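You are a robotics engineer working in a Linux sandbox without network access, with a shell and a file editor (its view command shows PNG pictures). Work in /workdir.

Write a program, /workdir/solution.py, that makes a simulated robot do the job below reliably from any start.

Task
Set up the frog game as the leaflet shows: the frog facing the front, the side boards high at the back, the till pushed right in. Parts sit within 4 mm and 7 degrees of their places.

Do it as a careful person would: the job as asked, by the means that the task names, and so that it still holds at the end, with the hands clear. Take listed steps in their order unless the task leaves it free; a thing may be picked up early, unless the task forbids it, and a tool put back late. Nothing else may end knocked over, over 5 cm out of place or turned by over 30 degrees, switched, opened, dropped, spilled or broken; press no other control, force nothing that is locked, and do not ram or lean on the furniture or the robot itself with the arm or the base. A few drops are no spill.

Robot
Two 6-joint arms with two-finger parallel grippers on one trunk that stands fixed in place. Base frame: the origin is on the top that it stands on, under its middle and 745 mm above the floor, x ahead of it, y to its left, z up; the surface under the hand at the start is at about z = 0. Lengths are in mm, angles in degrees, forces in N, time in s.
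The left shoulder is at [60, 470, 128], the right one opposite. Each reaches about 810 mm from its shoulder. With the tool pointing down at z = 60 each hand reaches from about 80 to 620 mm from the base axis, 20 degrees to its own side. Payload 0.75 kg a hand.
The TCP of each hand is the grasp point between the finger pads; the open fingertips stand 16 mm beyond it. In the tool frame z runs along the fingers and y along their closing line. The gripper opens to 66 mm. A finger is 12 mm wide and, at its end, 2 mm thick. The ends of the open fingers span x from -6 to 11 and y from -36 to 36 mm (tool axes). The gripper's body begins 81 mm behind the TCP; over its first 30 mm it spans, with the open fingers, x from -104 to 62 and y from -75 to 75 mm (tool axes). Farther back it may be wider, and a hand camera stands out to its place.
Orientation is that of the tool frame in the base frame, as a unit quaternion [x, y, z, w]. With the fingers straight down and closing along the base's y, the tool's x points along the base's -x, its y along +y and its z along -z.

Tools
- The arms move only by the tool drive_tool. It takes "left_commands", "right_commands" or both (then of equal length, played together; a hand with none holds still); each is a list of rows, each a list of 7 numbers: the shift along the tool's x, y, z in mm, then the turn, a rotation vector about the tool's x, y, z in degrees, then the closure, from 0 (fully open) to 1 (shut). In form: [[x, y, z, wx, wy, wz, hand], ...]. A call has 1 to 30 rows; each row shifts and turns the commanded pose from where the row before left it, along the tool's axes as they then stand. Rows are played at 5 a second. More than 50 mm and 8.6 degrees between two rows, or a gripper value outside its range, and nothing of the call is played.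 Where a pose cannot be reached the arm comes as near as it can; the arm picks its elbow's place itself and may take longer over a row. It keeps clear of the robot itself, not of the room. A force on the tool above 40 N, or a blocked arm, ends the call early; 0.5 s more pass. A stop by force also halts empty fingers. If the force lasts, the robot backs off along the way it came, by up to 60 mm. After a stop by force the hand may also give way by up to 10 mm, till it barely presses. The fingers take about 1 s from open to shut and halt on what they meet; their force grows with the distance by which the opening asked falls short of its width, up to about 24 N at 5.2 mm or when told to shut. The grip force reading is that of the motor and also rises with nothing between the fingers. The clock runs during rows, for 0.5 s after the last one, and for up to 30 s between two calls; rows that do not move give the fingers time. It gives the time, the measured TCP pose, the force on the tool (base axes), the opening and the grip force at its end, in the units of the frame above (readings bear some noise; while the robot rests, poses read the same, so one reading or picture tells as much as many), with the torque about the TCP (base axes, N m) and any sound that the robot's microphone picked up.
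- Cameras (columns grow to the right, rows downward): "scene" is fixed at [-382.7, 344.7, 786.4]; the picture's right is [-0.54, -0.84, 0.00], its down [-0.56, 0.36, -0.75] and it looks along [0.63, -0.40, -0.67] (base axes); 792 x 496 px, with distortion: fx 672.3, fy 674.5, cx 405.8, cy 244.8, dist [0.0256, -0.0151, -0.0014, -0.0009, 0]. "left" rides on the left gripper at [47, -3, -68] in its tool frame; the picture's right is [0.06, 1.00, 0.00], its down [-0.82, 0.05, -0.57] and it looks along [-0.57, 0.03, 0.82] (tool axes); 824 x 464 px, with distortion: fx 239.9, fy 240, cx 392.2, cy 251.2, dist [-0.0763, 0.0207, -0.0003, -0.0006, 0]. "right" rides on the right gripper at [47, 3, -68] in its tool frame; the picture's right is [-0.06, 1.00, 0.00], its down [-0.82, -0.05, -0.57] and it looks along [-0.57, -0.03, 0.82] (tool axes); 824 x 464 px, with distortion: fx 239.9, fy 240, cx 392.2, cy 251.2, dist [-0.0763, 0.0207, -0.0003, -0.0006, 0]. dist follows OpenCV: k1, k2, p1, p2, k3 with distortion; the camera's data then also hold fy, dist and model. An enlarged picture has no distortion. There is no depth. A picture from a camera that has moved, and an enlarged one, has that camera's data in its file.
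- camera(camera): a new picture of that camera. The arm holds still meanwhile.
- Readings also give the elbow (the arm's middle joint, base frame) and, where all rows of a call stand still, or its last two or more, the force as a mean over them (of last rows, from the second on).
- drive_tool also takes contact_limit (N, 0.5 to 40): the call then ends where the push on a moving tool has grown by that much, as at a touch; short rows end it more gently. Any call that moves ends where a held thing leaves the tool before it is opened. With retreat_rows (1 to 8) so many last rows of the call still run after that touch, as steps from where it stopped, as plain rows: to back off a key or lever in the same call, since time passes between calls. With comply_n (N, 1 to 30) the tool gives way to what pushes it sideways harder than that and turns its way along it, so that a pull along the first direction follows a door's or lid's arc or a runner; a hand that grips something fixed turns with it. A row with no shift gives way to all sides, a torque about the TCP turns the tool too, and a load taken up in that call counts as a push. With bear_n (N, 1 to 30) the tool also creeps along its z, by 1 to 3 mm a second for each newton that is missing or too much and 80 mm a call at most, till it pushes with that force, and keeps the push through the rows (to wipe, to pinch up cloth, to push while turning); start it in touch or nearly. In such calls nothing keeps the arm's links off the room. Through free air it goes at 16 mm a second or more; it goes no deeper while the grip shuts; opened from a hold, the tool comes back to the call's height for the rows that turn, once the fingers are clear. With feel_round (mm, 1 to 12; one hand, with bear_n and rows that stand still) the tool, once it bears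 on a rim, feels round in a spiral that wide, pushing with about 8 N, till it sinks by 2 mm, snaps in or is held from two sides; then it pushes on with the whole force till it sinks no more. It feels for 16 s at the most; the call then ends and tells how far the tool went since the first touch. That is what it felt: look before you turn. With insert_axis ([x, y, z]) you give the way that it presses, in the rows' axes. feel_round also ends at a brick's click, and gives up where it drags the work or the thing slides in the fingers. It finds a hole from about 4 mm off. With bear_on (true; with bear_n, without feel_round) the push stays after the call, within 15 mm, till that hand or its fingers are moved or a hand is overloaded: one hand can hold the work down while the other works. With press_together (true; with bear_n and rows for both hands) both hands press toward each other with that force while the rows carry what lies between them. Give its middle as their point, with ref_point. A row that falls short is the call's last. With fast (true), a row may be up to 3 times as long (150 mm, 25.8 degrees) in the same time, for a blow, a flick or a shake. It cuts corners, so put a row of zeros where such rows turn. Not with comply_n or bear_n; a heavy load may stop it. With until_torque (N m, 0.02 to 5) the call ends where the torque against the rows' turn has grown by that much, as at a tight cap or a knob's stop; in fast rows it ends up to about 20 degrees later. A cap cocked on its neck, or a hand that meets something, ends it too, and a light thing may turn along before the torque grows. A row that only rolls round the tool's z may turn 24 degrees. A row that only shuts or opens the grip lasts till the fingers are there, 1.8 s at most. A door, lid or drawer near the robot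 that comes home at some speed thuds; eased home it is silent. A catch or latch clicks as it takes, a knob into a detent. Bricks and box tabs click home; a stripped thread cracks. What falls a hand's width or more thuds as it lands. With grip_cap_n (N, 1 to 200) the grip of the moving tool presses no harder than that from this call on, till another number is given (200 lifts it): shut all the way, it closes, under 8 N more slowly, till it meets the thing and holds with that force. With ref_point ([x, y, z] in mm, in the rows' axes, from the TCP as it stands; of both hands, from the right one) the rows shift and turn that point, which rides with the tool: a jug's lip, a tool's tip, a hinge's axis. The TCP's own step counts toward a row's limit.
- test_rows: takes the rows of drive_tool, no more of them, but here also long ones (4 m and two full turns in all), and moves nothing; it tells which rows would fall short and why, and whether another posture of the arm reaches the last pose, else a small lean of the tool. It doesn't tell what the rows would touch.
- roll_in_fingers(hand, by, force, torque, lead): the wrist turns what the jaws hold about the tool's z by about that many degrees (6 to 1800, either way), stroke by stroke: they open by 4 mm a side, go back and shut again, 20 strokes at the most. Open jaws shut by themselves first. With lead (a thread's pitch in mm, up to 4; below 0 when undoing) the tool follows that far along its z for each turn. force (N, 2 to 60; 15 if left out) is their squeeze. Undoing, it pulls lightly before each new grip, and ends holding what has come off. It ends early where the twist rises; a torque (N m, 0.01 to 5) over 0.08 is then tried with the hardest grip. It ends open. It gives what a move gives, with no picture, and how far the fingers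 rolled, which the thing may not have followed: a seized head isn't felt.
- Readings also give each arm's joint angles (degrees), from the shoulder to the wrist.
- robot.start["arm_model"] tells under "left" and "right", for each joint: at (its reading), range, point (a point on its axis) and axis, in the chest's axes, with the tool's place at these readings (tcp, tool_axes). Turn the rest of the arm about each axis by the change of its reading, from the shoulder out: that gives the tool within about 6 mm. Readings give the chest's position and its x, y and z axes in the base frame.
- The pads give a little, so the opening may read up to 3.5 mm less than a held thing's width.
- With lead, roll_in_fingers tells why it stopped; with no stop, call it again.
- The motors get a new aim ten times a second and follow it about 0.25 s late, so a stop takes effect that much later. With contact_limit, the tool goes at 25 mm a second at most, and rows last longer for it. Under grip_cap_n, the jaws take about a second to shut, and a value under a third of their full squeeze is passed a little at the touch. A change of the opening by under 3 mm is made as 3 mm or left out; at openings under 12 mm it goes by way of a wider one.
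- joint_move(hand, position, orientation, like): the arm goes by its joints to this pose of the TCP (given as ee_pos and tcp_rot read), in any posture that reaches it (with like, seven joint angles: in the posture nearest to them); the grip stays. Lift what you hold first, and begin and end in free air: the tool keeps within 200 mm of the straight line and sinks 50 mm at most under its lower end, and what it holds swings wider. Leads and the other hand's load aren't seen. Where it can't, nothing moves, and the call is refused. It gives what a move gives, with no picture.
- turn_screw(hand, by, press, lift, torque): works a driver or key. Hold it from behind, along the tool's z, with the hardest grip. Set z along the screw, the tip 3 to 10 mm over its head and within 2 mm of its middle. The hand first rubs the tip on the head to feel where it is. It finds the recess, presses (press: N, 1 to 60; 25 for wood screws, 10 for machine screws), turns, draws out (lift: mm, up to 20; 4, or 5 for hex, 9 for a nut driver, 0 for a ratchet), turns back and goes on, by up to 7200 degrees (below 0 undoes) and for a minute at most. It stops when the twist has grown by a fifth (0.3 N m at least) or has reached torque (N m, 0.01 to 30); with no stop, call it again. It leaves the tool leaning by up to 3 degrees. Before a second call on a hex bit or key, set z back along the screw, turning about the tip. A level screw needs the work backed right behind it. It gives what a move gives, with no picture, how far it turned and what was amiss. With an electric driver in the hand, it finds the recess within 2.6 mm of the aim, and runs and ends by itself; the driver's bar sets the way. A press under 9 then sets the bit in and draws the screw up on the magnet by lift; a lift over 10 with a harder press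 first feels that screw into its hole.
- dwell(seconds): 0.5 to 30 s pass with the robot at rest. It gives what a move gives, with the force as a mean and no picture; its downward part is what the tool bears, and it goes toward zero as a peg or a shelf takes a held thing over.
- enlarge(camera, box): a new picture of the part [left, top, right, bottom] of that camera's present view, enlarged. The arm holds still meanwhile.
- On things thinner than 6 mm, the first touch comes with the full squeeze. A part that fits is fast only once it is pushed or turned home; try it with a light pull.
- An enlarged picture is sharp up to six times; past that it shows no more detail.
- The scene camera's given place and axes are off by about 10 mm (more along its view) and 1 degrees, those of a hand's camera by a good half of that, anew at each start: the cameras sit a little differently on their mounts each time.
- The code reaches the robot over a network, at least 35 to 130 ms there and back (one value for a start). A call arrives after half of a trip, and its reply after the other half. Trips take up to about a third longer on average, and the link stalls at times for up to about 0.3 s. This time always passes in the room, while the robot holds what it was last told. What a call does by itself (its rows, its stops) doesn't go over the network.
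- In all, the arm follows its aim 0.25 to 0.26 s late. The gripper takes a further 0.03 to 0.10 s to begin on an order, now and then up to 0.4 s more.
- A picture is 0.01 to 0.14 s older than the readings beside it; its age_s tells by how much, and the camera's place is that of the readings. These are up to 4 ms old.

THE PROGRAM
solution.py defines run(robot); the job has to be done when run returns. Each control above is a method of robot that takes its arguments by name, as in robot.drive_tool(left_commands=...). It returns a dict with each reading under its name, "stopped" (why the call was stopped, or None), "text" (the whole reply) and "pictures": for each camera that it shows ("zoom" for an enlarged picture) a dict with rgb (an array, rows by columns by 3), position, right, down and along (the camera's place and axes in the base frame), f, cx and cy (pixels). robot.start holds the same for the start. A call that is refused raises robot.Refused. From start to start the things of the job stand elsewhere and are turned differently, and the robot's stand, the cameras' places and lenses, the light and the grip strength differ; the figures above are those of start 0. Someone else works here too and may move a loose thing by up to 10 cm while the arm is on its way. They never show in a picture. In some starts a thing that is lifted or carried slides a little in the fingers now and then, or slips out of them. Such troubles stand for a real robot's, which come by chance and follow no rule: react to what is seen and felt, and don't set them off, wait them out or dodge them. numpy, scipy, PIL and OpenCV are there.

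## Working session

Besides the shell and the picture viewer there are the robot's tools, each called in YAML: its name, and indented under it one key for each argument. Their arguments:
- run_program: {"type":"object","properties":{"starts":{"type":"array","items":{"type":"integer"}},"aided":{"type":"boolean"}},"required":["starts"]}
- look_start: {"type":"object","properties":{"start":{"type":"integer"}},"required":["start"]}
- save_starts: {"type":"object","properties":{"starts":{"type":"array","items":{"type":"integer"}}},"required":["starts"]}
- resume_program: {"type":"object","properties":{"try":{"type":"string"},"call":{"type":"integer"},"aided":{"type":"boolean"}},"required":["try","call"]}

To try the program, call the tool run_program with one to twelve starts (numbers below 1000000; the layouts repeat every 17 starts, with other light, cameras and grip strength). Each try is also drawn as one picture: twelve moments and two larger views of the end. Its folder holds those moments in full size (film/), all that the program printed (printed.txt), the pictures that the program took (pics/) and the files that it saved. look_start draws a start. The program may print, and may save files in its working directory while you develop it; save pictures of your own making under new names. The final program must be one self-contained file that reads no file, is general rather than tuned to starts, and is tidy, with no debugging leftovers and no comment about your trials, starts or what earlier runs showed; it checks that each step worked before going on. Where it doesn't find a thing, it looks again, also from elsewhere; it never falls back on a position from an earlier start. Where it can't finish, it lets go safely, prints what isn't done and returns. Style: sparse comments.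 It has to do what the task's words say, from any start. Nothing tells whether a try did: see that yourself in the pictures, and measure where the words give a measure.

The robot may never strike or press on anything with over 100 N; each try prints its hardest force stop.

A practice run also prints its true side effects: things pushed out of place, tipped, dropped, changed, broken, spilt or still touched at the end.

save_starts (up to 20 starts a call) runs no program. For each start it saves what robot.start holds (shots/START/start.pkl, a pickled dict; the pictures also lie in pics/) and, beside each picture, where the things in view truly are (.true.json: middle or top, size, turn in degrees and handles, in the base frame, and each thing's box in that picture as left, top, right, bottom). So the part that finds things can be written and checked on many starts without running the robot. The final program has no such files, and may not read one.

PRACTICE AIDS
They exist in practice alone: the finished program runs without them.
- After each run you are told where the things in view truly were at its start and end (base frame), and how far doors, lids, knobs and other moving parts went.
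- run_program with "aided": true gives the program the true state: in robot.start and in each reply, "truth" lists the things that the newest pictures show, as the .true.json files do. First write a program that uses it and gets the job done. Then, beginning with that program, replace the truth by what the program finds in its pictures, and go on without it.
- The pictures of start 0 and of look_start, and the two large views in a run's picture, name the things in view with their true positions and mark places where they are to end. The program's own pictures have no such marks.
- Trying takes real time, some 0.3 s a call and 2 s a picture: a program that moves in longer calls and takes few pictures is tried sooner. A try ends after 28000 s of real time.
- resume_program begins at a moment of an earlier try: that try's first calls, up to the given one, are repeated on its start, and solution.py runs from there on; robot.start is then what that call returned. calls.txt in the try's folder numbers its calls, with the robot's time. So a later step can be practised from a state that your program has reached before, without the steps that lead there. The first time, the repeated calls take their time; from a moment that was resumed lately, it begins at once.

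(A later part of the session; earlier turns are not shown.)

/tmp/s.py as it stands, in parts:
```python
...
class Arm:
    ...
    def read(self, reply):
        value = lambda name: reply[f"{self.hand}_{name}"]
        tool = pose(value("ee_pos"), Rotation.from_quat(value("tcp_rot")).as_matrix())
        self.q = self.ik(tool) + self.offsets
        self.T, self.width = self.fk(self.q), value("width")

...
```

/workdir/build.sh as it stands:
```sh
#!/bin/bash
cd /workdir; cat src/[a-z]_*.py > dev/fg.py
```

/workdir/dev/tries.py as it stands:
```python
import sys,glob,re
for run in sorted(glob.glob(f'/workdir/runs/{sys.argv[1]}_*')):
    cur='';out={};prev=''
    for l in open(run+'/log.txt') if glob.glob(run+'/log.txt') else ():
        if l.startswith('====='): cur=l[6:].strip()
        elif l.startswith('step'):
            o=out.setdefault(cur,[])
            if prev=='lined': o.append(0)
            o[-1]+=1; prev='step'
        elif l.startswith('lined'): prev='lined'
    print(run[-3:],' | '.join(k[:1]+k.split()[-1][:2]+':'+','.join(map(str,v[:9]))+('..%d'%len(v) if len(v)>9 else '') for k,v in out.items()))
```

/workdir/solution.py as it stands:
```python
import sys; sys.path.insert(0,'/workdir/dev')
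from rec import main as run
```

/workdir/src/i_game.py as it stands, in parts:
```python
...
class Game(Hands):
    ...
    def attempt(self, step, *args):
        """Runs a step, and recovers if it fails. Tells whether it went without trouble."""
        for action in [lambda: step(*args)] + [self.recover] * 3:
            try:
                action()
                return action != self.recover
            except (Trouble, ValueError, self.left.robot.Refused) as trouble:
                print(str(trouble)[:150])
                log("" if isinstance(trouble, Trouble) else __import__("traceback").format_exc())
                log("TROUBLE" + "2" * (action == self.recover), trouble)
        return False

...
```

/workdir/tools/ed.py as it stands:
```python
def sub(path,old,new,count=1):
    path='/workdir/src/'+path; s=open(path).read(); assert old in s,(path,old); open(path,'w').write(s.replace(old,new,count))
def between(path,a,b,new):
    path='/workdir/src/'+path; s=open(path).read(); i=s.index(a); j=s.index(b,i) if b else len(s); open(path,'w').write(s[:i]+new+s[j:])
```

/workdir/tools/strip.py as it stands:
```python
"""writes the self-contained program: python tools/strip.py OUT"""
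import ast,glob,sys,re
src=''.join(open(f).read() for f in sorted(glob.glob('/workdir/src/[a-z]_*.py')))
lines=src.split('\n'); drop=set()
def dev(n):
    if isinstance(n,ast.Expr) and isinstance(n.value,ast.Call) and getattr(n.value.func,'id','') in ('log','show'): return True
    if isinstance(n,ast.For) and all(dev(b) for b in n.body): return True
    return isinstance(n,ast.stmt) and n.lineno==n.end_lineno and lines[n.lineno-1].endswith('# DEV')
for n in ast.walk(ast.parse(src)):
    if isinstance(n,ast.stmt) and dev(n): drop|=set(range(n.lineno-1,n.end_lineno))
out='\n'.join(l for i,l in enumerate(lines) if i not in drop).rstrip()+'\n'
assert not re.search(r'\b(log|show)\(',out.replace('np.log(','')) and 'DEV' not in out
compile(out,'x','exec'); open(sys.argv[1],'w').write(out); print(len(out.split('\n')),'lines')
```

run_program:
  starts: [800,801,802,803,804,805,806,807,808,809,810,811]
  aided: true

```text
start 800: the program ran to its end; ended at 968 s after 625 calls; force stops 0; side effects: none; picture: runs/034_start800/film.png
truly, at the start (base frame, mm): frog game cabinet middle [233.0, 6.0, 48.0], turned -76.0 degrees; arched back board middle [345.0, 224.0, 66.0], turned -14.0 degrees; sloping side board middle [365.0, 306.0, 46.0], turned -14.0 degrees; little bridge middle [271.0, -423.0, 19.0], turned -75.0 degrees; sloping side board middle [355.0, 265.0, 46.0], turned -14.0 degrees; little bridge middle [394.0, -361.0, 19.0], turned -111.0 degrees; brass frog middle [334.0, -228.0, 29.0], turned -73.0 degrees; paddle wheel middle [330.0, -331.0, 15.0], turned -22.0 degrees; token till middle [192.0, -299.0, 21.0], turned -82.0 degrees; board rest middle [355.0, 265.0, 12.0], turned -104.0 degrees
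truly, at the end (base frame, mm): frog game cabinet middle [255.0, -5.0, 48.0], turned -66.0 degrees; arched back board middle [346.0, 36.0, 120.0], turned 114.0 degrees; sloping side board middle [203.0, 115.0, 100.0], turned 24.0 degrees; little bridge middle [166.0, 49.0, 81.0], turned 114.0 degrees; sloping side board middle [307.0, -125.0, 100.0], turned 24.0 degrees; little bridge middle [234.0, -107.0, 81.0], turned -66.0 degrees; brass frog middle [285.0, 8.0, 91.0], turned -66.0 degrees; paddle wheel middle [201.0, -30.0, 86.0], turned 24.0 degrees; token till middle [180.0, -38.0, 31.0], turned -66.0 degrees; board rest middle [356.0, 268.0, 12.0], turned -104.0 degrees; game leaflet middle [547.0, -436.0, 133.0], turned -89.0 degrees; brass polish tin middle [565.0, 470.0, 55.0], turned -80.0 degrees
The frog game is set up.
1247 s real

start 801: the program ran to its end; ended at 1053 s after 686 calls; force stops 0; side effects: none; picture: runs/034_start801/film.png
truly, at the start (base frame, mm): frog game cabinet middle [229.0, -12.0, 48.0], turned -71.0 degrees; arched back board middle [342.0, 241.0, 66.0], turned -20.0 degrees; sloping side board middle [370.0, 320.0, 46.0], turned -20.0 degrees; little bridge middle [290.0, -332.0, 19.0], turned -82.0 degrees; sloping side board middle [356.0, 280.0, 46.0], turned -20.0 degrees; little bridge middle [328.0, -440.0, 19.0], turned -87.0 degrees; brass frog middle [363.0, -259.0, 29.0], turned -55.0 degrees; paddle wheel middle [208.0, -468.0, 15.0], turned -14.0 degrees; token till middle [157.0, -292.0, 21.0], turned -77.0 degrees; board rest middle [356.0, 280.0, 12.0], turned -110.0 degrees
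truly, at the end (base frame, mm): frog game cabinet middle [241.0, -16.0, 48.0], turned -66.0 degrees; arched back board middle [332.0, 26.0, 120.0], turned -66.0 degrees; sloping side board middle [188.0, 104.0, 100.0], turned 24.0 degrees; little bridge middle [221.0, -118.0, 81.0], turned -66.0 degrees; sloping side board middle [294.0, -135.0, 100.0], turned 24.0 degrees; little bridge middle [152.0, 37.0, 81.0], turned -66.0 degrees; brass frog middle [271.0, -2.0, 91.0], turned -66.0 degrees; paddle wheel middle [187.0, -40.0, 86.0], turned 24.0 degrees; token till middle [166.0, -50.0, 31.0], turned -66.0 degrees; board rest middle [356.0, 281.0, 12.0], turned -110.0 degrees; game leaflet middle [544.0, -418.0, 133.0], turned -91.0 degrees; brass polish tin middle [565.0, 470.0, 55.0], turned -80.0 degrees
the till is not where it was
The frog game is set up.
1392 s real

start 802: the program ran to its end; ended at 1045 s after 662 calls; force stops 0; side effects: none; picture: runs/034_start802/film.png
truly, at the start (base frame, mm): frog game cabinet middle [214.0, -15.0, 48.0], turned -100.0 degrees; arched back board middle [155.0, 226.0, 66.0], turned -18.0 degrees; sloping side board middle [181.0, 306.0, 46.0], turned -18.0 degrees; little bridge middle [241.0, -326.0, 19.0], turned -74.0 degrees; sloping side board middle [168.0, 266.0, 46.0], turned -18.0 degrees; little bridge middle [307.0, -379.0, 19.0], turned -118.0 degrees; brass frog middle [323.0, -254.0, 29.0], turned -79.0 degrees; paddle wheel middle [177.0, -261.0, 15.0], turned -12.0 degrees; token till middle [46.0, -265.0, 21.0], turned -118.0 degrees; board rest middle [168.0, 266.0, 12.0], turned -108.0 degrees; game leaflet middle [483.0, -415.0, 133.0], turned -91.0 degrees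; brass polish tin middle [515.0, 520.0, 55.0], turned -80.0 degrees
truly, at the end (base frame, mm): frog game cabinet middle [235.0, -39.0, 48.0], turned -87.0 degrees; arched back board middle [334.0, -34.0, 120.0], turned 93.0 degrees; sloping side board middle [229.0, 92.0, 100.0], turned 3.0 degrees; little bridge middle [178.0, -127.0, 81.0], turned -87.0 degrees; sloping side board middle [240.0, -170.0, 100.0], turned 3.0 degrees; little bridge middle [171.0, 43.0, 81.0], turned -87.0 degrees; brass frog middle [267.0, -37.0, 91.0], turned -87.0 degrees; paddle wheel middle [175.0, -43.0, 86.0], turned 2.0 degrees; token till middle [151.0, -42.0, 31.0], turned -88.0 degrees; board rest middle [168.0, 267.0, 12.0], turned -108.0 degrees; game leaflet middle [483.0, -415.0, 133.0], turned -91.0 degrees; brass polish tin middle [515.0, 520.0, 55.0], turned -80.0 degrees
The frog game is set up.
1432 s real

start 803: the program ran to its end; ended at 990 s after 619 calls; force stops 0; side effects: none; picture: runs/034_start803/film.png
truly, at the start (base frame, mm): frog game cabinet middle [199.0, -40.0, 48.0], turned -91.0 degrees; arched back board middle [400.0, 191.0, 66.0], turned 27.0 degrees; sloping side board middle [362.0, 266.0, 46.0], turned 27.0 degrees; little bridge middle [270.0, -295.0, 19.0], turned -68.0 degrees; sloping side board middle [381.0, 228.0, 46.0], turned 27.0 degrees; little bridge middle [344.0, -381.0, 19.0], turned -110.0 degrees; brass frog middle [375.0, -282.0, 29.0], turned -61.0 degrees; paddle wheel middle [253.0, -446.0, 15.0], turned -14.0 degrees; token till middle [157.0, -308.0, 21.0], turned -106.0 degrees; board rest middle [381.0, 228.0, 12.0], turned -63.0 degrees; game leaflet middle [537.0,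 -457.0, 133.0], turned -91.0 degrees
truly, at the end (base frame, mm): frog game cabinet middle [231.0, -60.0, 48.0], turned -76.0 degrees; arched back board middle [328.0, -36.0, 120.0], turned 104.0 degrees; sloping side board middle [201.0, 67.0, 100.0], turned 14.0 degrees; little bridge middle [153.0, 8.0, 81.0], turned 104.0 degrees; sloping side board middle [262.0, -187.0, 100.0], turned 14.0 degrees; little bridge middle [193.0, -157.0, 81.0], turned -76.0 degrees; brass frog middle [263.0, -53.0, 91.0], turned -76.0 degrees; paddle wheel middle [173.0, -75.0, 86.0], turned 14.0 degrees; token till middle [151.0, -80.0, 31.0], turned -76.0 degrees; board rest middle [381.0, 228.0, 12.0], turned -63.0 degrees; game leaflet middle [537.0, -457.0, 133.0], turned -91.0 degrees; brass polish tin middle [565.0, 470.0, 55.0], turned -80.0 degrees
The frog game is set up.
1300 s real

start 804: the program ran to its end; ended at 1102 s after 698 calls; force stops 0; side effects: none; picture: runs/034_start804/film.png
truly, at the start (base frame, mm): frog game cabinet middle [198.0, -22.0, 48.0], turned -79.0 degrees; arched back board middle [187.0, 233.0, 66.0], turned -31.0 degrees; sloping side board middle [230.0, 305.0, 46.0], turned -31.0 degrees; little bridge middle [291.0, -375.0, 19.0], turned -97.0 degrees; sloping side board middle [209.0, 269.0, 46.0], turned -31.0 degrees; little bridge middle [380.0, -441.0, 19.0], turned -64.0 degrees; brass frog middle [357.0, -271.0, 29.0], turned -112.0 degrees; paddle wheel middle [237.0, -412.0, 15.0], turned 23.0 degrees; token till middle [109.0, -315.0, 21.0], turned -116.0 degrees; game leaflet middle [541.0, -387.0, 133.0], turned -91.0 degrees; board rest middle [209.0, 269.0, 12.0], turned -121.0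 degrees
truly, at the end (base frame, mm): frog game cabinet middle [223.0, -32.0, 48.0], turned -68.0 degrees; arched back board middle [315.0, 7.0, 120.0], turned 112.0 degrees; sloping side board middle [174.0, 90.0, 100.0], turned 22.0 degrees; little bridge middle [136.0, 24.0, 81.0], turned -68.0 degrees; sloping side board middle [273.0, -153.0, 100.0], turned 22.0 degrees; little bridge middle [200.0, -133.0, 81.0], turned 112.0 degrees; brass frog middle [254.0, -19.0, 91.0], turned -68.0 degrees; paddle wheel middle [169.0, -56.0, 86.0], turned 22.0 degrees; token till middle [147.0, -63.0, 31.0], turned -68.0 degrees; board rest middle [209.0, 270.0, 12.0], turned -121.0 degrees; game leaflet middle [541.0, -387.0, 133.0], turned -91.0 degrees; brass polish tin middle [565.0, 470.0, 55.0], turned -80.0 degrees
the right arm was stopped: stopped in row 12 (right hand): the held thing left the tool; the commanded pose is now the measured one
The frog game is set up.
1398 s real

start 805: the program ran to its end; ended at 1113 s after 669 calls; force stops 0; side effects: none; picture: runs/034_start805/film.png
truly, at the start (base frame, mm): frog game cabinet middle [225.0, 16.0, 48.0], turned -82.0 degrees; arched back board middle [306.0, 236.0, 66.0], turned -10.0 degrees; sloping side board middle [320.0, 319.0, 46.0], turned -10.0 degrees; little bridge middle [235.0, -341.0, 19.0], turned -90.0 degrees; sloping side board middle [313.0, 277.0, 46.0], turned -10.0 degrees; little bridge middle [301.0, -348.0, 19.0], turned -63.0 degrees; brass frog middle [319.0, -244.0, 29.0], turned -99.0 degrees; paddle wheel middle [158.0, -340.0, 15.0], turned -15.0 degrees; token till middle [103.0, -226.0, 21.0], turned -83.0 degrees; board rest middle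 [313.0, 277.0, 12.0], turned -100.0 degrees; game leaflet middle [475.0, -392.0, 133.0], turned -90.0 degrees
truly, at the end (base frame, mm): frog game cabinet middle [259.0, -1.0, 48.0], turned -66.0 degrees; arched back board middle [351.0, 40.0, 120.0], turned 114.0 degrees; sloping side board middle [207.0, 119.0, 100.0], turned 24.0 degrees; little bridge middle [240.0, -103.0, 81.0], turned -66.0 degrees; sloping side board middle [313.0, -120.0, 100.0], turned 24.0 degrees; little bridge middle [171.0, 52.0, 81.0], turned -66.0 degrees; brass frog middle [289.0, 12.0, 91.0], turned -66.0 degrees; paddle wheel middle [206.0, -27.0, 86.0], turned 24.0 degrees; token till middle [185.0, -35.0, 31.0], turned -66.0 degrees; board rest middle [313.0, 278.0, 12.0], turned -100.0 degrees; game leaflet middle [475.0, -392.0, 133.0], turned -90.0 degrees; brass polish tin middle [515.0, 520.0, 55.0], turned -80.0 degrees
the right arm was stopped: out of reach
The frog game is set up.
1340 s real

start 806: the program ran to its end; ended at 1042 s after 650 calls; force stops 0; side effects: none; picture: runs/034_start806/film.png
truly, at the start (base frame, mm): frog game cabinet middle [241.0, -5.0, 48.0], turned -83.0 degrees; arched back board middle [223.0, 217.0, 66.0], turned 3.0 degrees; sloping side board middle [219.0, 301.0, 46.0], turned 3.0 degrees; little bridge middle [324.0, -339.0, 19.0], turned -102.0 degrees; sloping side board middle [221.0, 259.0, 46.0], turned 3.0 degrees; little bridge middle [310.0, -451.0, 19.0], turned -77.0 degrees; brass frog middle [380.0, -208.0, 29.0], turned -77.0 degrees; paddle wheel middle [235.0, -433.0, 15.0], turned -38.0 degrees; token till middle [120.0, -280.0, 21.0], turned -105.0 degrees; board rest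 middle [221.0, 259.0, 12.0], turned -87.0 degrees; game leaflet middle [539.0, -448.0, 133.0], turned -88.0 degrees
truly, at the end (base frame, mm): frog game cabinet middle [265.0, -20.0, 48.0], turned -72.0 degrees; arched back board middle [359.0, 12.0, 120.0], turned 108.0 degrees; sloping side board middle [224.0, 105.0, 100.0], turned 18.0 degrees; little bridge middle [181.0, 42.0, 81.0], turned -72.0 degrees; sloping side board middle [306.0, -144.0, 100.0], turned 19.0 degrees; little bridge middle [235.0, -120.0, 81.0], turned 108.0 degrees; brass frog middle [296.0, -10.0, 91.0], turned -72.0 degrees; paddle wheel middle [209.0, -40.0, 86.0], turned -162.0 degrees; token till middle [187.0, -46.0, 31.0], turned -72.0 degrees; board rest middle [221.0, 261.0, 12.0], turned -87.0 degrees; game leaflet middle [539.0, -448.0, 133.0], turned -88.0 degrees; brass polish tin middle [565.0, 470.0, 55.0], turned -80.0 degrees
the paddle wheel is not where it was
The frog game is set up.
1336 s real

start 807: the program ran to its end; ended at 1018 s after 639 calls; force stops 0; side effects: none; picture: runs/034_start807/film.png
truly, at the start (base frame, mm): frog game cabinet middle [186.0, -78.0, 48.0], turned -92.0 degrees; arched back board middle [229.0, 171.0, 66.0], turned -14.0 degrees; sloping side board middle [248.0, 252.0, 46.0], turned -14.0 degrees; little bridge middle [115.0, -328.0, 19.0], turned -73.0 degrees; sloping side board middle [239.0, 212.0, 46.0], turned -14.0 degrees; little bridge middle [326.0, -455.0, 19.0], turned -90.0 degrees; brass frog middle [421.0, -231.0, 29.0], turned -83.0 degrees; paddle wheel middle [267.0, -502.0, 15.0], turned 5.0 degrees; token till middle [262.0, -310.0, 21.0], turned -80.0 degrees;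 board rest middle [239.0, 212.0, 12.0], turned -104.0 degrees; game leaflet middle [495.0, -502.0, 133.0], turned -90.0 degrees; brass polish tin middle [515.0, 420.0, 55.0], turned -80.0 degrees
truly, at the end (base frame, mm): frog game cabinet middle [203.0, -92.0, 48.0], turned -83.0 degrees; arched back board middle [302.0, -80.0, 120.0], turned 97.0 degrees; sloping side board middle [188.0, 38.0, 100.0], turned 7.0 degrees; little bridge middle [153.0, -183.0, 81.0], turned -84.0 degrees; sloping side board middle [217.0, -221.0, 100.0], turned 7.0 degrees; little bridge middle [134.0, -15.0, 81.0], turned -83.0 degrees; brass frog middle [235.0, -88.0, 91.0], turned -84.0 degrees; paddle wheel middle [144.0, -99.0, 86.0], turned 7.0 degrees; token till middle [122.0, -102.0, 31.0], turned -83.0 degrees; board rest middle [239.0, 213.0, 12.0], turned -104.0 degrees; game leaflet middle [495.0, -502.0, 133.0], turned -90.0 degrees; brass polish tin middle [515.0, 420.0, 55.0], turned -80.0 degrees
The frog game is set up.
1276 s real

start 808: the program ran to its end; ended at 1125 s after 687 calls; force stops 0; side effects: none; picture: runs/034_start808/film.png
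truly, at the start (base frame, mm): frog game cabinet middle [180.0, -50.0, 48.0], turned -90.0 degrees; arched back board middle [392.0, 219.0, 66.0], turned 36.0 degrees; sloping side board middle [343.0, 287.0, 46.0], turned 36.0 degrees; little bridge middle [304.0, -407.0, 19.0], turned -86.0 degrees; sloping side board middle [368.0, 253.0, 46.0], turned 36.0 degrees; little bridge middle [323.0, -282.0, 19.0], turned -89.0 degrees; brass frog middle [370.0, -155.0, 29.0], turned -77.0 degrees; paddle wheel middle [223.0, -448.0, 15.0], turned 0.0 degrees; token till middle [188.0, -298.0, 21.0], turned -101.0 degrees; board rest middle [368.0, 253.0, 12.0], turned -54.0 degrees; game leaflet middle [530.0, -422.0, 133.0], turned -85.0 degrees
truly, at the end (base frame, mm): frog game cabinet middle [207.0, -70.0, 48.0], turned -77.0 degrees; arched back board middle [304.0, -46.0, 120.0], turned 103.0 degrees; sloping side board middle [177.0, 58.0, 100.0], turned 13.0 degrees; little bridge middle [168.0, -166.0, 81.0], turned -77.0 degrees; sloping side board middle [237.0, -197.0, 100.0], turned 13.0 degrees; little bridge middle [129.0, -1.0, 81.0], turned -77.0 degrees; brass frog middle [239.0, -62.0, 91.0], turned -76.0 degrees; paddle wheel middle [149.0, -84.0, 86.0], turned 13.0 degrees; token till middle [127.0, -89.0, 31.0], turned -77.0 degrees; board rest middle [366.0, 254.0, 12.0], turned -54.0 degrees; game leaflet middle [530.0, -422.0, 133.0], turned -85.0 degrees; brass polish tin middle [565.0, 470.0, 55.0], turned -80.0 degrees
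the frog is not where it was
the left arm was stopped: stopped in row 6 (left hand): the held thing left the tool; the commanded pose is now the measured one
The frog game is set up.
1398 s real

start 809: the program ran to its end; ended at 1307 s after 827 calls; force stops 0; side effects: none; picture: runs/034_start809/film.png
truly, at the start (base frame, mm): frog game cabinet middle [210.0, -31.0, 48.0], turned -84.0 degrees; arched back board middle [336.0, 212.0, 66.0], turned 35.0 degrees; sloping side board middle [288.0, 281.0, 46.0], turned 35.0 degrees; little bridge middle [293.0, -327.0, 19.0], turned -77.0 degrees; sloping side board middle [312.0, 247.0, 46.0], turned 35.0 degrees; little bridge middle [329.0, -456.0, 19.0], turned -123.0 degrees; brass frog middle [372.0, -300.0, 29.0], turned -79.0 degrees; paddle wheel middle [215.0, -436.0, 15.0], turned 25.0 degrees; token till middle [131.0, -283.0, 21.0], turned -103.0 degrees; board rest middle [312.0, 247.0, 12.0], turned -55.0 degrees; game leaflet middle [533.0, -410.0, 133.0], turned -90.0 degrees; brass polish tin middle [565.0, 470.0, 55.0], turned -80.0 degrees
truly, at the end (base frame, mm): frog game cabinet middle [235.0, -44.0, 48.0], turned -72.0 degrees; arched back board middle [330.0, -13.0, 120.0], turned 108.0 degrees; sloping side board middle [196.0, 81.0, 100.0], turned 18.0 degrees; little bridge middle [152.0, 18.0, 81.0], turned -72.0 degrees; sloping side board middle [274.0, -169.0, 100.0], turned 18.0 degrees; little bridge middle [204.0, -143.0, 81.0], turned -72.0 degrees; brass frog middle [266.0, -35.0, 91.0], turned -72.0 degrees; paddle wheel middle [178.0, -64.0, 86.0], turned 18.0 degrees; token till middle [157.0, -70.0, 31.0], turned -72.0 degrees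; board rest middle [311.0, 247.0, 12.0], turned -55.0 degrees; game leaflet middle [533.0, -410.0, 133.0], turned -90.0 degrees; brass polish tin middle [565.0, 470.0, 55.0], turned -80.0 degrees
the left arm was stopped: stopped in row 7 (left hand): the held thing left the tool; the commanded pose is now the measured one
the right side board does not go in
The frog game is set up.
1692 s real

start 810: the program ran to its end; ended at 1002 s after 640 calls; force stops 0; side effects: none; picture: runs/034_start810/film.png
truly, at the start (base frame, mm): frog game cabinet middle [234.0, -32.0, 48.0], turned -73.0 degrees; arched back board middle [405.0, 237.0, 66.0], turned -8.0 degrees; sloping side board middle [417.0, 320.0, 46.0], turned -8.0 degrees; little bridge middle [352.0, -303.0, 19.0], turned -84.0 degrees; sloping side board middle [411.0, 279.0, 46.0], turned -8.0 degrees; little bridge middle [413.0, -412.0, 19.0], turned -63.0 degrees; brass frog middle [423.0, -252.0, 29.0], turned -74.0 degrees; paddle wheel middle [291.0, -461.0, 15.0], turned 23.0 degrees; token till middle [230.0, -316.0, 21.0], turned -95.0 degrees; board rest middle [411.0, 279.0, 12.0], turned -98.0 degrees; game leaflet middle [589.0, -456.0, 133.0], turned -91.0 degrees
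truly, at the end (base frame, mm): frog game cabinet middle [240.0, -35.0, 48.0], turned -71.0 degrees; arched back board middle [335.0, -1.0, 120.0], turned 109.0 degrees; sloping side board middle [197.0, 89.0, 100.0], turned 19.0 degrees; little bridge middle [156.0, 26.0, 81.0], turned -71.0 degrees; sloping side board middle [284.0, -158.0, 100.0], turned 19.0 degrees; little bridge middle [212.0, -135.0, 81.0], turned 109.0 degrees; brass frog middle [271.0, -24.0, 91.0], turned -70.0 degrees; paddle wheel middle [184.0, -56.0, 86.0], turned 19.0 degrees; token till middle [163.0, -63.0, 31.0], turned -71.0 degrees; board rest middle [411.0, 283.0, 12.0], turned -98.0 degrees; game leaflet middle [589.0, -456.0, 133.0], turned -91.0 degrees; brass polish tin middle [615.0, 470.0, 55.0], turned -80.0 degrees
the frog is not where it was
The frog game is set up.
1256 s real

start 811: the program ran to its end; ended at 958 s after 615 calls; force stops 0; side effects: none; picture: runs/034_start811/film.png
truly, at the start (base frame, mm): frog game cabinet middle [201.0, -8.0, 48.0], turned -77.0 degrees; arched back board middle [273.0, 249.0, 66.0], turned 21.0 degrees; sloping side board middle [243.0, 327.0, 46.0], turned 21.0 degrees; little bridge middle [292.0, -424.0, 19.0], turned -77.0 degrees; sloping side board middle [258.0, 288.0, 46.0], turned 21.0 degrees; little bridge middle [387.0, -322.0, 19.0], turned -69.0 degrees; brass frog middle [344.0, -229.0, 29.0], turned -63.0 degrees; paddle wheel middle [240.0, -454.0, 15.0], turned -3.0 degrees; token till middle [214.0, -258.0, 21.0], turned -95.0 degrees; board rest middle [258.0, 288.0, 12.0], turned -69.0 degrees; game leaflet middle [536.0, -386.0, 133.0], turned -92.0 degrees; brass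 polish tin middle [565.0, 470.0, 55.0], turned -80.0 degrees
truly, at the end (base frame, mm): frog game cabinet middle [230.0, -19.0, 48.0], turned -65.0 degrees; arched back board middle [320.0, 24.0, 120.0], turned 115.0 degrees; sloping side board middle [174.0, 99.0, 100.0], turned 25.0 degrees; little bridge middle [212.0, -122.0, 81.0], turned 115.0 degrees; sloping side board middle [287.0, -138.0, 100.0], turned 26.0 degrees; little bridge middle [140.0, 31.0, 81.0], turned 115.0 degrees; brass frog middle [259.0, -6.0, 91.0], turned -64.0 degrees; paddle wheel middle [177.0, -47.0, 86.0], turned 25.0 degrees; token till middle [156.0, -55.0, 31.0], turned -65.0 degrees; board rest middle [258.0, 288.0, 12.0], turned -69.0 degrees; game leaflet middle [536.0, -386.0, 133.0], turned -92.0 degrees; brass polish tin middle [565.0, 470.0, 55.0], turned -80.0 degrees
The frog game is set up.
1231 s real
```

```bash
cd /workdir/dev; tail -5 ../runs/034_start809/printed.txt | cut -c1-200; ls ../runs/034_start809; python tries.py 034 2>&1 | tail -15; awk '/^===== right side/{p=1} /^===== left side/{p=0} p' ../runs/034_start809/log.txt | grep -v "^   \[\|route\|approach\|^sight\|watch" | cut -c1-130 | head -70
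```

```text
the left arm was stopped: stopped in row 7 (left hand): the held thing left the tool; the commanded pose is now the measured one
the right side board does not go in
The frog game is set up.
1692 s real
calls.txt
data.pkl
film
film.png
log.txt
pics
printed.txt
solution.py
v
800 ffr:2 | pwh:3 | lbr:2 | rbr:2 | bbo:6 | rbo:4 | lbo:4 | tti:4
801 ffr:2 | pwh:3 | lbr:2 | rbr:2 | bbo:4 | rbo:3,3,5 | lbo:4 | tti:4
802 ffr:2 | pwh:3 | lbr:2 | rbr:2 | bbo:4 | rbo:4 | lbo:5 | tti:4
803 ffr:2 | pwh:3 | lbr:2 | rbr:2 | bbo:5 | rbo:4 | lbo:4 | tti:4
804 ffr:2 | pwh:3 | lbr:2 | rbr:2 | bbo:5 | rbo:4 | lbo:4 | tti:5
805 ffr:2 | pwh:3 | lbr:2 | rbr:2 | bbo:4 | rbo:4 | lbo:4 | tti:4
806 ffr:2 | pwh:3 | lbr:2 | rbr:2 | bbo:1,4 | rbo:4 | lbo:4 | tti:4
807 ffr:2 | pwh:3 | lbr:2 | rbr:2 | bbo:5 | rbo:4 | lbo:4 | tti:4
808 ffr:2 | pwh:3 | lbr:2 | rbr:2 | bbo:5 | rbo:4 | lbo:4 | tti:4
809 ffr:2 | pwh:3 | lbr:2 | rbr:2 | bbo:4 | rbo:3,3,3,3,3,5 | lbo:4 | tti:4
810 ffr:2 | pwh:3 | lbr:3 | rbr:2 | bbo:6 | rbo:4 | lbo:4 | tti:4
811 ffr:2 | pwh:3 | lbr:2 | rbr:2 | bbo:4 | rbo:4 | lbo:4 | tti:4
===== right side board
plan right side board 128.99 left [67.69  0.   63.17] [ 0. 15.  0.] 6
refit right side board 0.94 [ 0.38  0.08  0.05 -0.13 -0.    0.12]
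refit right side board 0.89 [ 0.26  0.29  0.   -0.01 -0.   -0.07]
grasp off [ 0.6   0.5   0.45 -0.11 -0.03  0.19] width 4.7
meeting [210.   0. 160.] 90.0 0.0
plan right side board 13.38 right [ 7.21  0.   54.61] [  0. -40.   0.] 6
grasp off [ 0.36  0.82  0.3   0.05 -0.03  0.09] width 4.7
===== right side board
lined up [-0.13  0.83  0.06 -0.1   0.08  0.5 ] (0, 0)
step [ 0.53  0.26 -0.14  0.52 -0.84 -0.24] [-0.2  0.8  1.8]
step [-0.61 -1.04 -2.14 -0.65 -0.79 -2.64] [-2.9 -7.5 -2.1]
step [-0.06  0.17  9.33 -0.43 -0.11 -2.02] [-0.4  1.4  0.1]
lined up [-0.33 -0.2  -0.   -0.32 -0.43  0.09] (0, 0)
step [ 0.09  0.41  0.23  0.03 -0.42 -0.42] [-0.2 -0.4  2.4]
step [-0.39  0.49 -0.11 -0.42 -0.16 -0.41] [-2.4 -7.3 -1.2]
step [0.64 0.46 8.94 0.45 0.23 0.87] [-2.3  2.3  3.7]
lined up [-0.47  0.68  1.96 -0.69 -0.85 -0.3 ] (0, -1)
step [0.08 0.68 1.68 0.06 0.18 1.47] [0.  1.1 2. ]
step [ 0.01  0.02 -0.54  0.09  0.84  0.36] [-4.5 -7.2  0.5]
step [ 0.72  1.08 10.03  0.46  0.65  0.56] [-0.2  3.6  0.3]
lined up [-0.32  0.91  1.28 -0.31  0.12  1.34] (0, 1)
step [ 0.94  0.1  -0.72  1.   -1.01 -0.03] [-0.6 -3.7  0.9]
step [-0.77  0.65  0.03 -0.68  0.97  1.12] [-4.5 -7.   0.7]
step [ 0.35 -1.92  9.48 -0.14 -0.83 -3.38] [-4.5 -2.   8.8]
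lined up [-0.58  0.44  2.41 -0.7  -0.12  1.08] (-1, 0)
step [ 0.79  1.38  0.27  0.8  -0.13  0.48] [-0.5  0.9  2.3]
step [-0.13 -0.07  0.06 -0.1  -0.36  0.41] [-2.8 -5.2  0.3]
step [ 0.33  0.23  8.9  -0.16 -0.2  -4.15] [ 0.8 -1.1  2.9]

TROUBLE the right side board does not go in
===== right side board
meeting [210.   0. 160.] 90.0 0.0
plan right side board 116.08 left [67.69  0.   63.17] [ 0. 15.  0.] 6
grasp off [ 0.38  1.    1.12 -0.21 -0.07  0.06] width 4.7
===== right side board
meeting [250.   0. 160.] 90.0 0.0
plan right side board 13.42 right [ 7.21  0.   54.61] [  0. -40.   0.] 6
grasp off [-0.64 -0.54  0.6   0.52 -0.08  0.33] width 4.7
===== right side board
lined up [-0.29  0.34 -0.24 -0.26  0.28  0.06] (0, 0)
step [ 0.21  0.51  0.56  0.23 -0.05  0.81] [-0.2  0.8  2.8]
step [-0.36 -0.55 -0.98 -0.32 -0.32 -0.52] [-4.4 -6.9  0.2]
step [0.81 0.12 6.75 0.72 0.67 1.16] [-1.2  1.   3. ]
step [-0.25 -0.48  3.13 -0.5   0.05 -6.25] [ 0.4 -0.9  3.3]
step [ 1.02  0.11  0.05  1.02 -0.02  0.97] [-2.8 -6.4  8.4]
sits right side board [-0.11  0.32  0.19  0.12  0.32  0.58]
```

```bash
cd /workdir; cat > /tmp/p.py <<'E'
from ed import *
sub('i_game.py','except (Trouble, ValueError, self.left.robot.Refused) as trouble:','except (Trouble, ValueError, cv2.error, self.left.robot.Refused) as trouble:')
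E
PYTHONPATH=tools python /tmp/p.py; ./build.sh; python tools/strip.py /tmp/s.py; cat > tools/lint.py <<'E'
import ast,sys,collections
src=open(sys.argv[1]).read(); t=ast.parse(src)
for f in ast.walk(t):
    if isinstance(f,ast.FunctionDef):
        st={n.id for n in ast.walk(f) if isinstance(n,ast.Name) and isinstance(n.ctx,ast.Store)}|{a.arg for a in f.args.args}
        ld={n.id for n in ast.walk(f) if isinstance(n,ast.Name) and isinstance(n.ctx,ast.Load)}
        if st-ld-{'_','self'}: print('unused',f.name,st-ld-{'_','self'})
ld={n.id for n in ast.walk(t) if isinstance(n,ast.Name) and isinstance(n.ctx,ast.Load)}|{n.attr for n in ast.walk(t) if isinstance(n,ast.Attribute) and isinstance(n.ctx,ast.Load)}
df={n.name for n in ast.walk(t) if isinstance(n,(ast.FunctionDef,ast.ClassDef))}|{n.attr for n in ast.walk(t) if isinstance(n,ast.Attribute) and isinstance(n.ctx,ast.Store)}|{n.id for b in t.body if isinstance(b,ast.Assign) for n in ast.walk(b) if isinstance(n,ast.Name) and isinstance(n.ctx,ast.Store)}|{a.asname or a.name for n in t.body if isinstance(n,(ast.Import,ast.ImportFrom)) for a in n.names}
print('never read',df-ld-{'__init__','run'})
import builtins
alln=df|{n.id for n in ast.walk(t) if isinstance(n,ast.Name) and isinstance(n.ctx,ast.Store)}|{a.arg for n in ast.walk(t) if isinstance(n,ast.arguments) for a in n.args+[x for x in (n.vararg,n.kwarg) if x]}|{n.name for n in ast.walk(t) if isinstance(n,ast.ExceptHandler)}|set(dir(builtins))
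print('undefined',{n.id for n in ast.walk(t) if isinstance(n,ast.Name)}-alln)
E
python tools/lint.py /tmp/s.py; grep -n "#" /tmp/s.py | cut -c1-130; grep -n -i "truth\|open(\|start [0-9]\|trial\|debug" /tmp/s.py; awk 'NF==0{b++; if(b>2) print "blank run at",FNR; next}{b=0}' /tmp/s.py
```

```text
1883 lines
never read set()
undefined set()
16:# ---------------------------------------------------------------- poses (4 x 4, mm and degrees)
91:# ---------------------------------------------------------------- solid models
210:# ---------------------------------------------------------------- the game's parts
211:# The cabinet's frame: origin on the table under its middle, x to its right, y to its back.
348:# ---------------------------------------------------------------- fitting models to pictures
646:# ---------------------------------------------------------------- the arms
839:        # Every joint moves on the way down, so friction always holds it back by the same amount.
890:# ---------------------------------------------------------------- calibration
1020:# ---------------------------------------------------------------- the parts, their grasps and their ways in
1138:# ---------------------------------------------------------------- what is where, and getting about
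1274:    # ------------------------------------------------------------ looking
1386:        # Of a bridge on its side little shows but the upper rim.
1452:# ---------------------------------------------------------------- handling the parts
1697:# ---------------------------------------------------------------- the job
blank run at 1451
```

```bash
cd /workdir; python - <<'E'
import glob
for f in sorted(glob.glob('src/[a-z]_*.py'))[:-1]:
    s=open(f).read().rstrip('\n')+'\n\n\n'; open(f,'w').write(s)
for f in sorted(glob.glob('src/[a-z]_*.py'))[1:]:
    s=open(f).read().lstrip('\n'); open(f,'w').write(s)
E
./build.sh; python tools/strip.py solution.py; awk 'NF==0{b++; if(b>2) print "blank run at",FNR; next}{b=0}' solution.py; python tools/lint.py solution.py; cp solution.py dev/bak/final1.py; cp -r src dev/bak/src_final1; tail -22 solution.py
```

```text
1883 lines
never read set()
undefined set()
        self.attempt(self.survey, self.parts[:4] + [self.till])
        self.attempt(self.find_rack)
        for _ in range(3):
            for part in self.parts:
                failures = 0
                for _ in range(10):
                    if not part.seated and failures < 5:
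                        failures += not self.attempt(self.fit_in, part)
                any(self.attempt(self.free_hands) for _ in range(3))
            any(self.attempt(self.turn_back, start) for _ in range(2))
            self.attempt(self.inspect)
            if all(part.seated for part in self.parts):
                break


def run(robot):
    game = Game(robot)
    game.assemble()
    for arm in game.arms:
        game.attempt(game.park, arm)
    missing = [part.name for part in game.parts if not part.seated]
    print("Not in place: " + ", ".join(missing) if missing else "The frog game is set up.")
```

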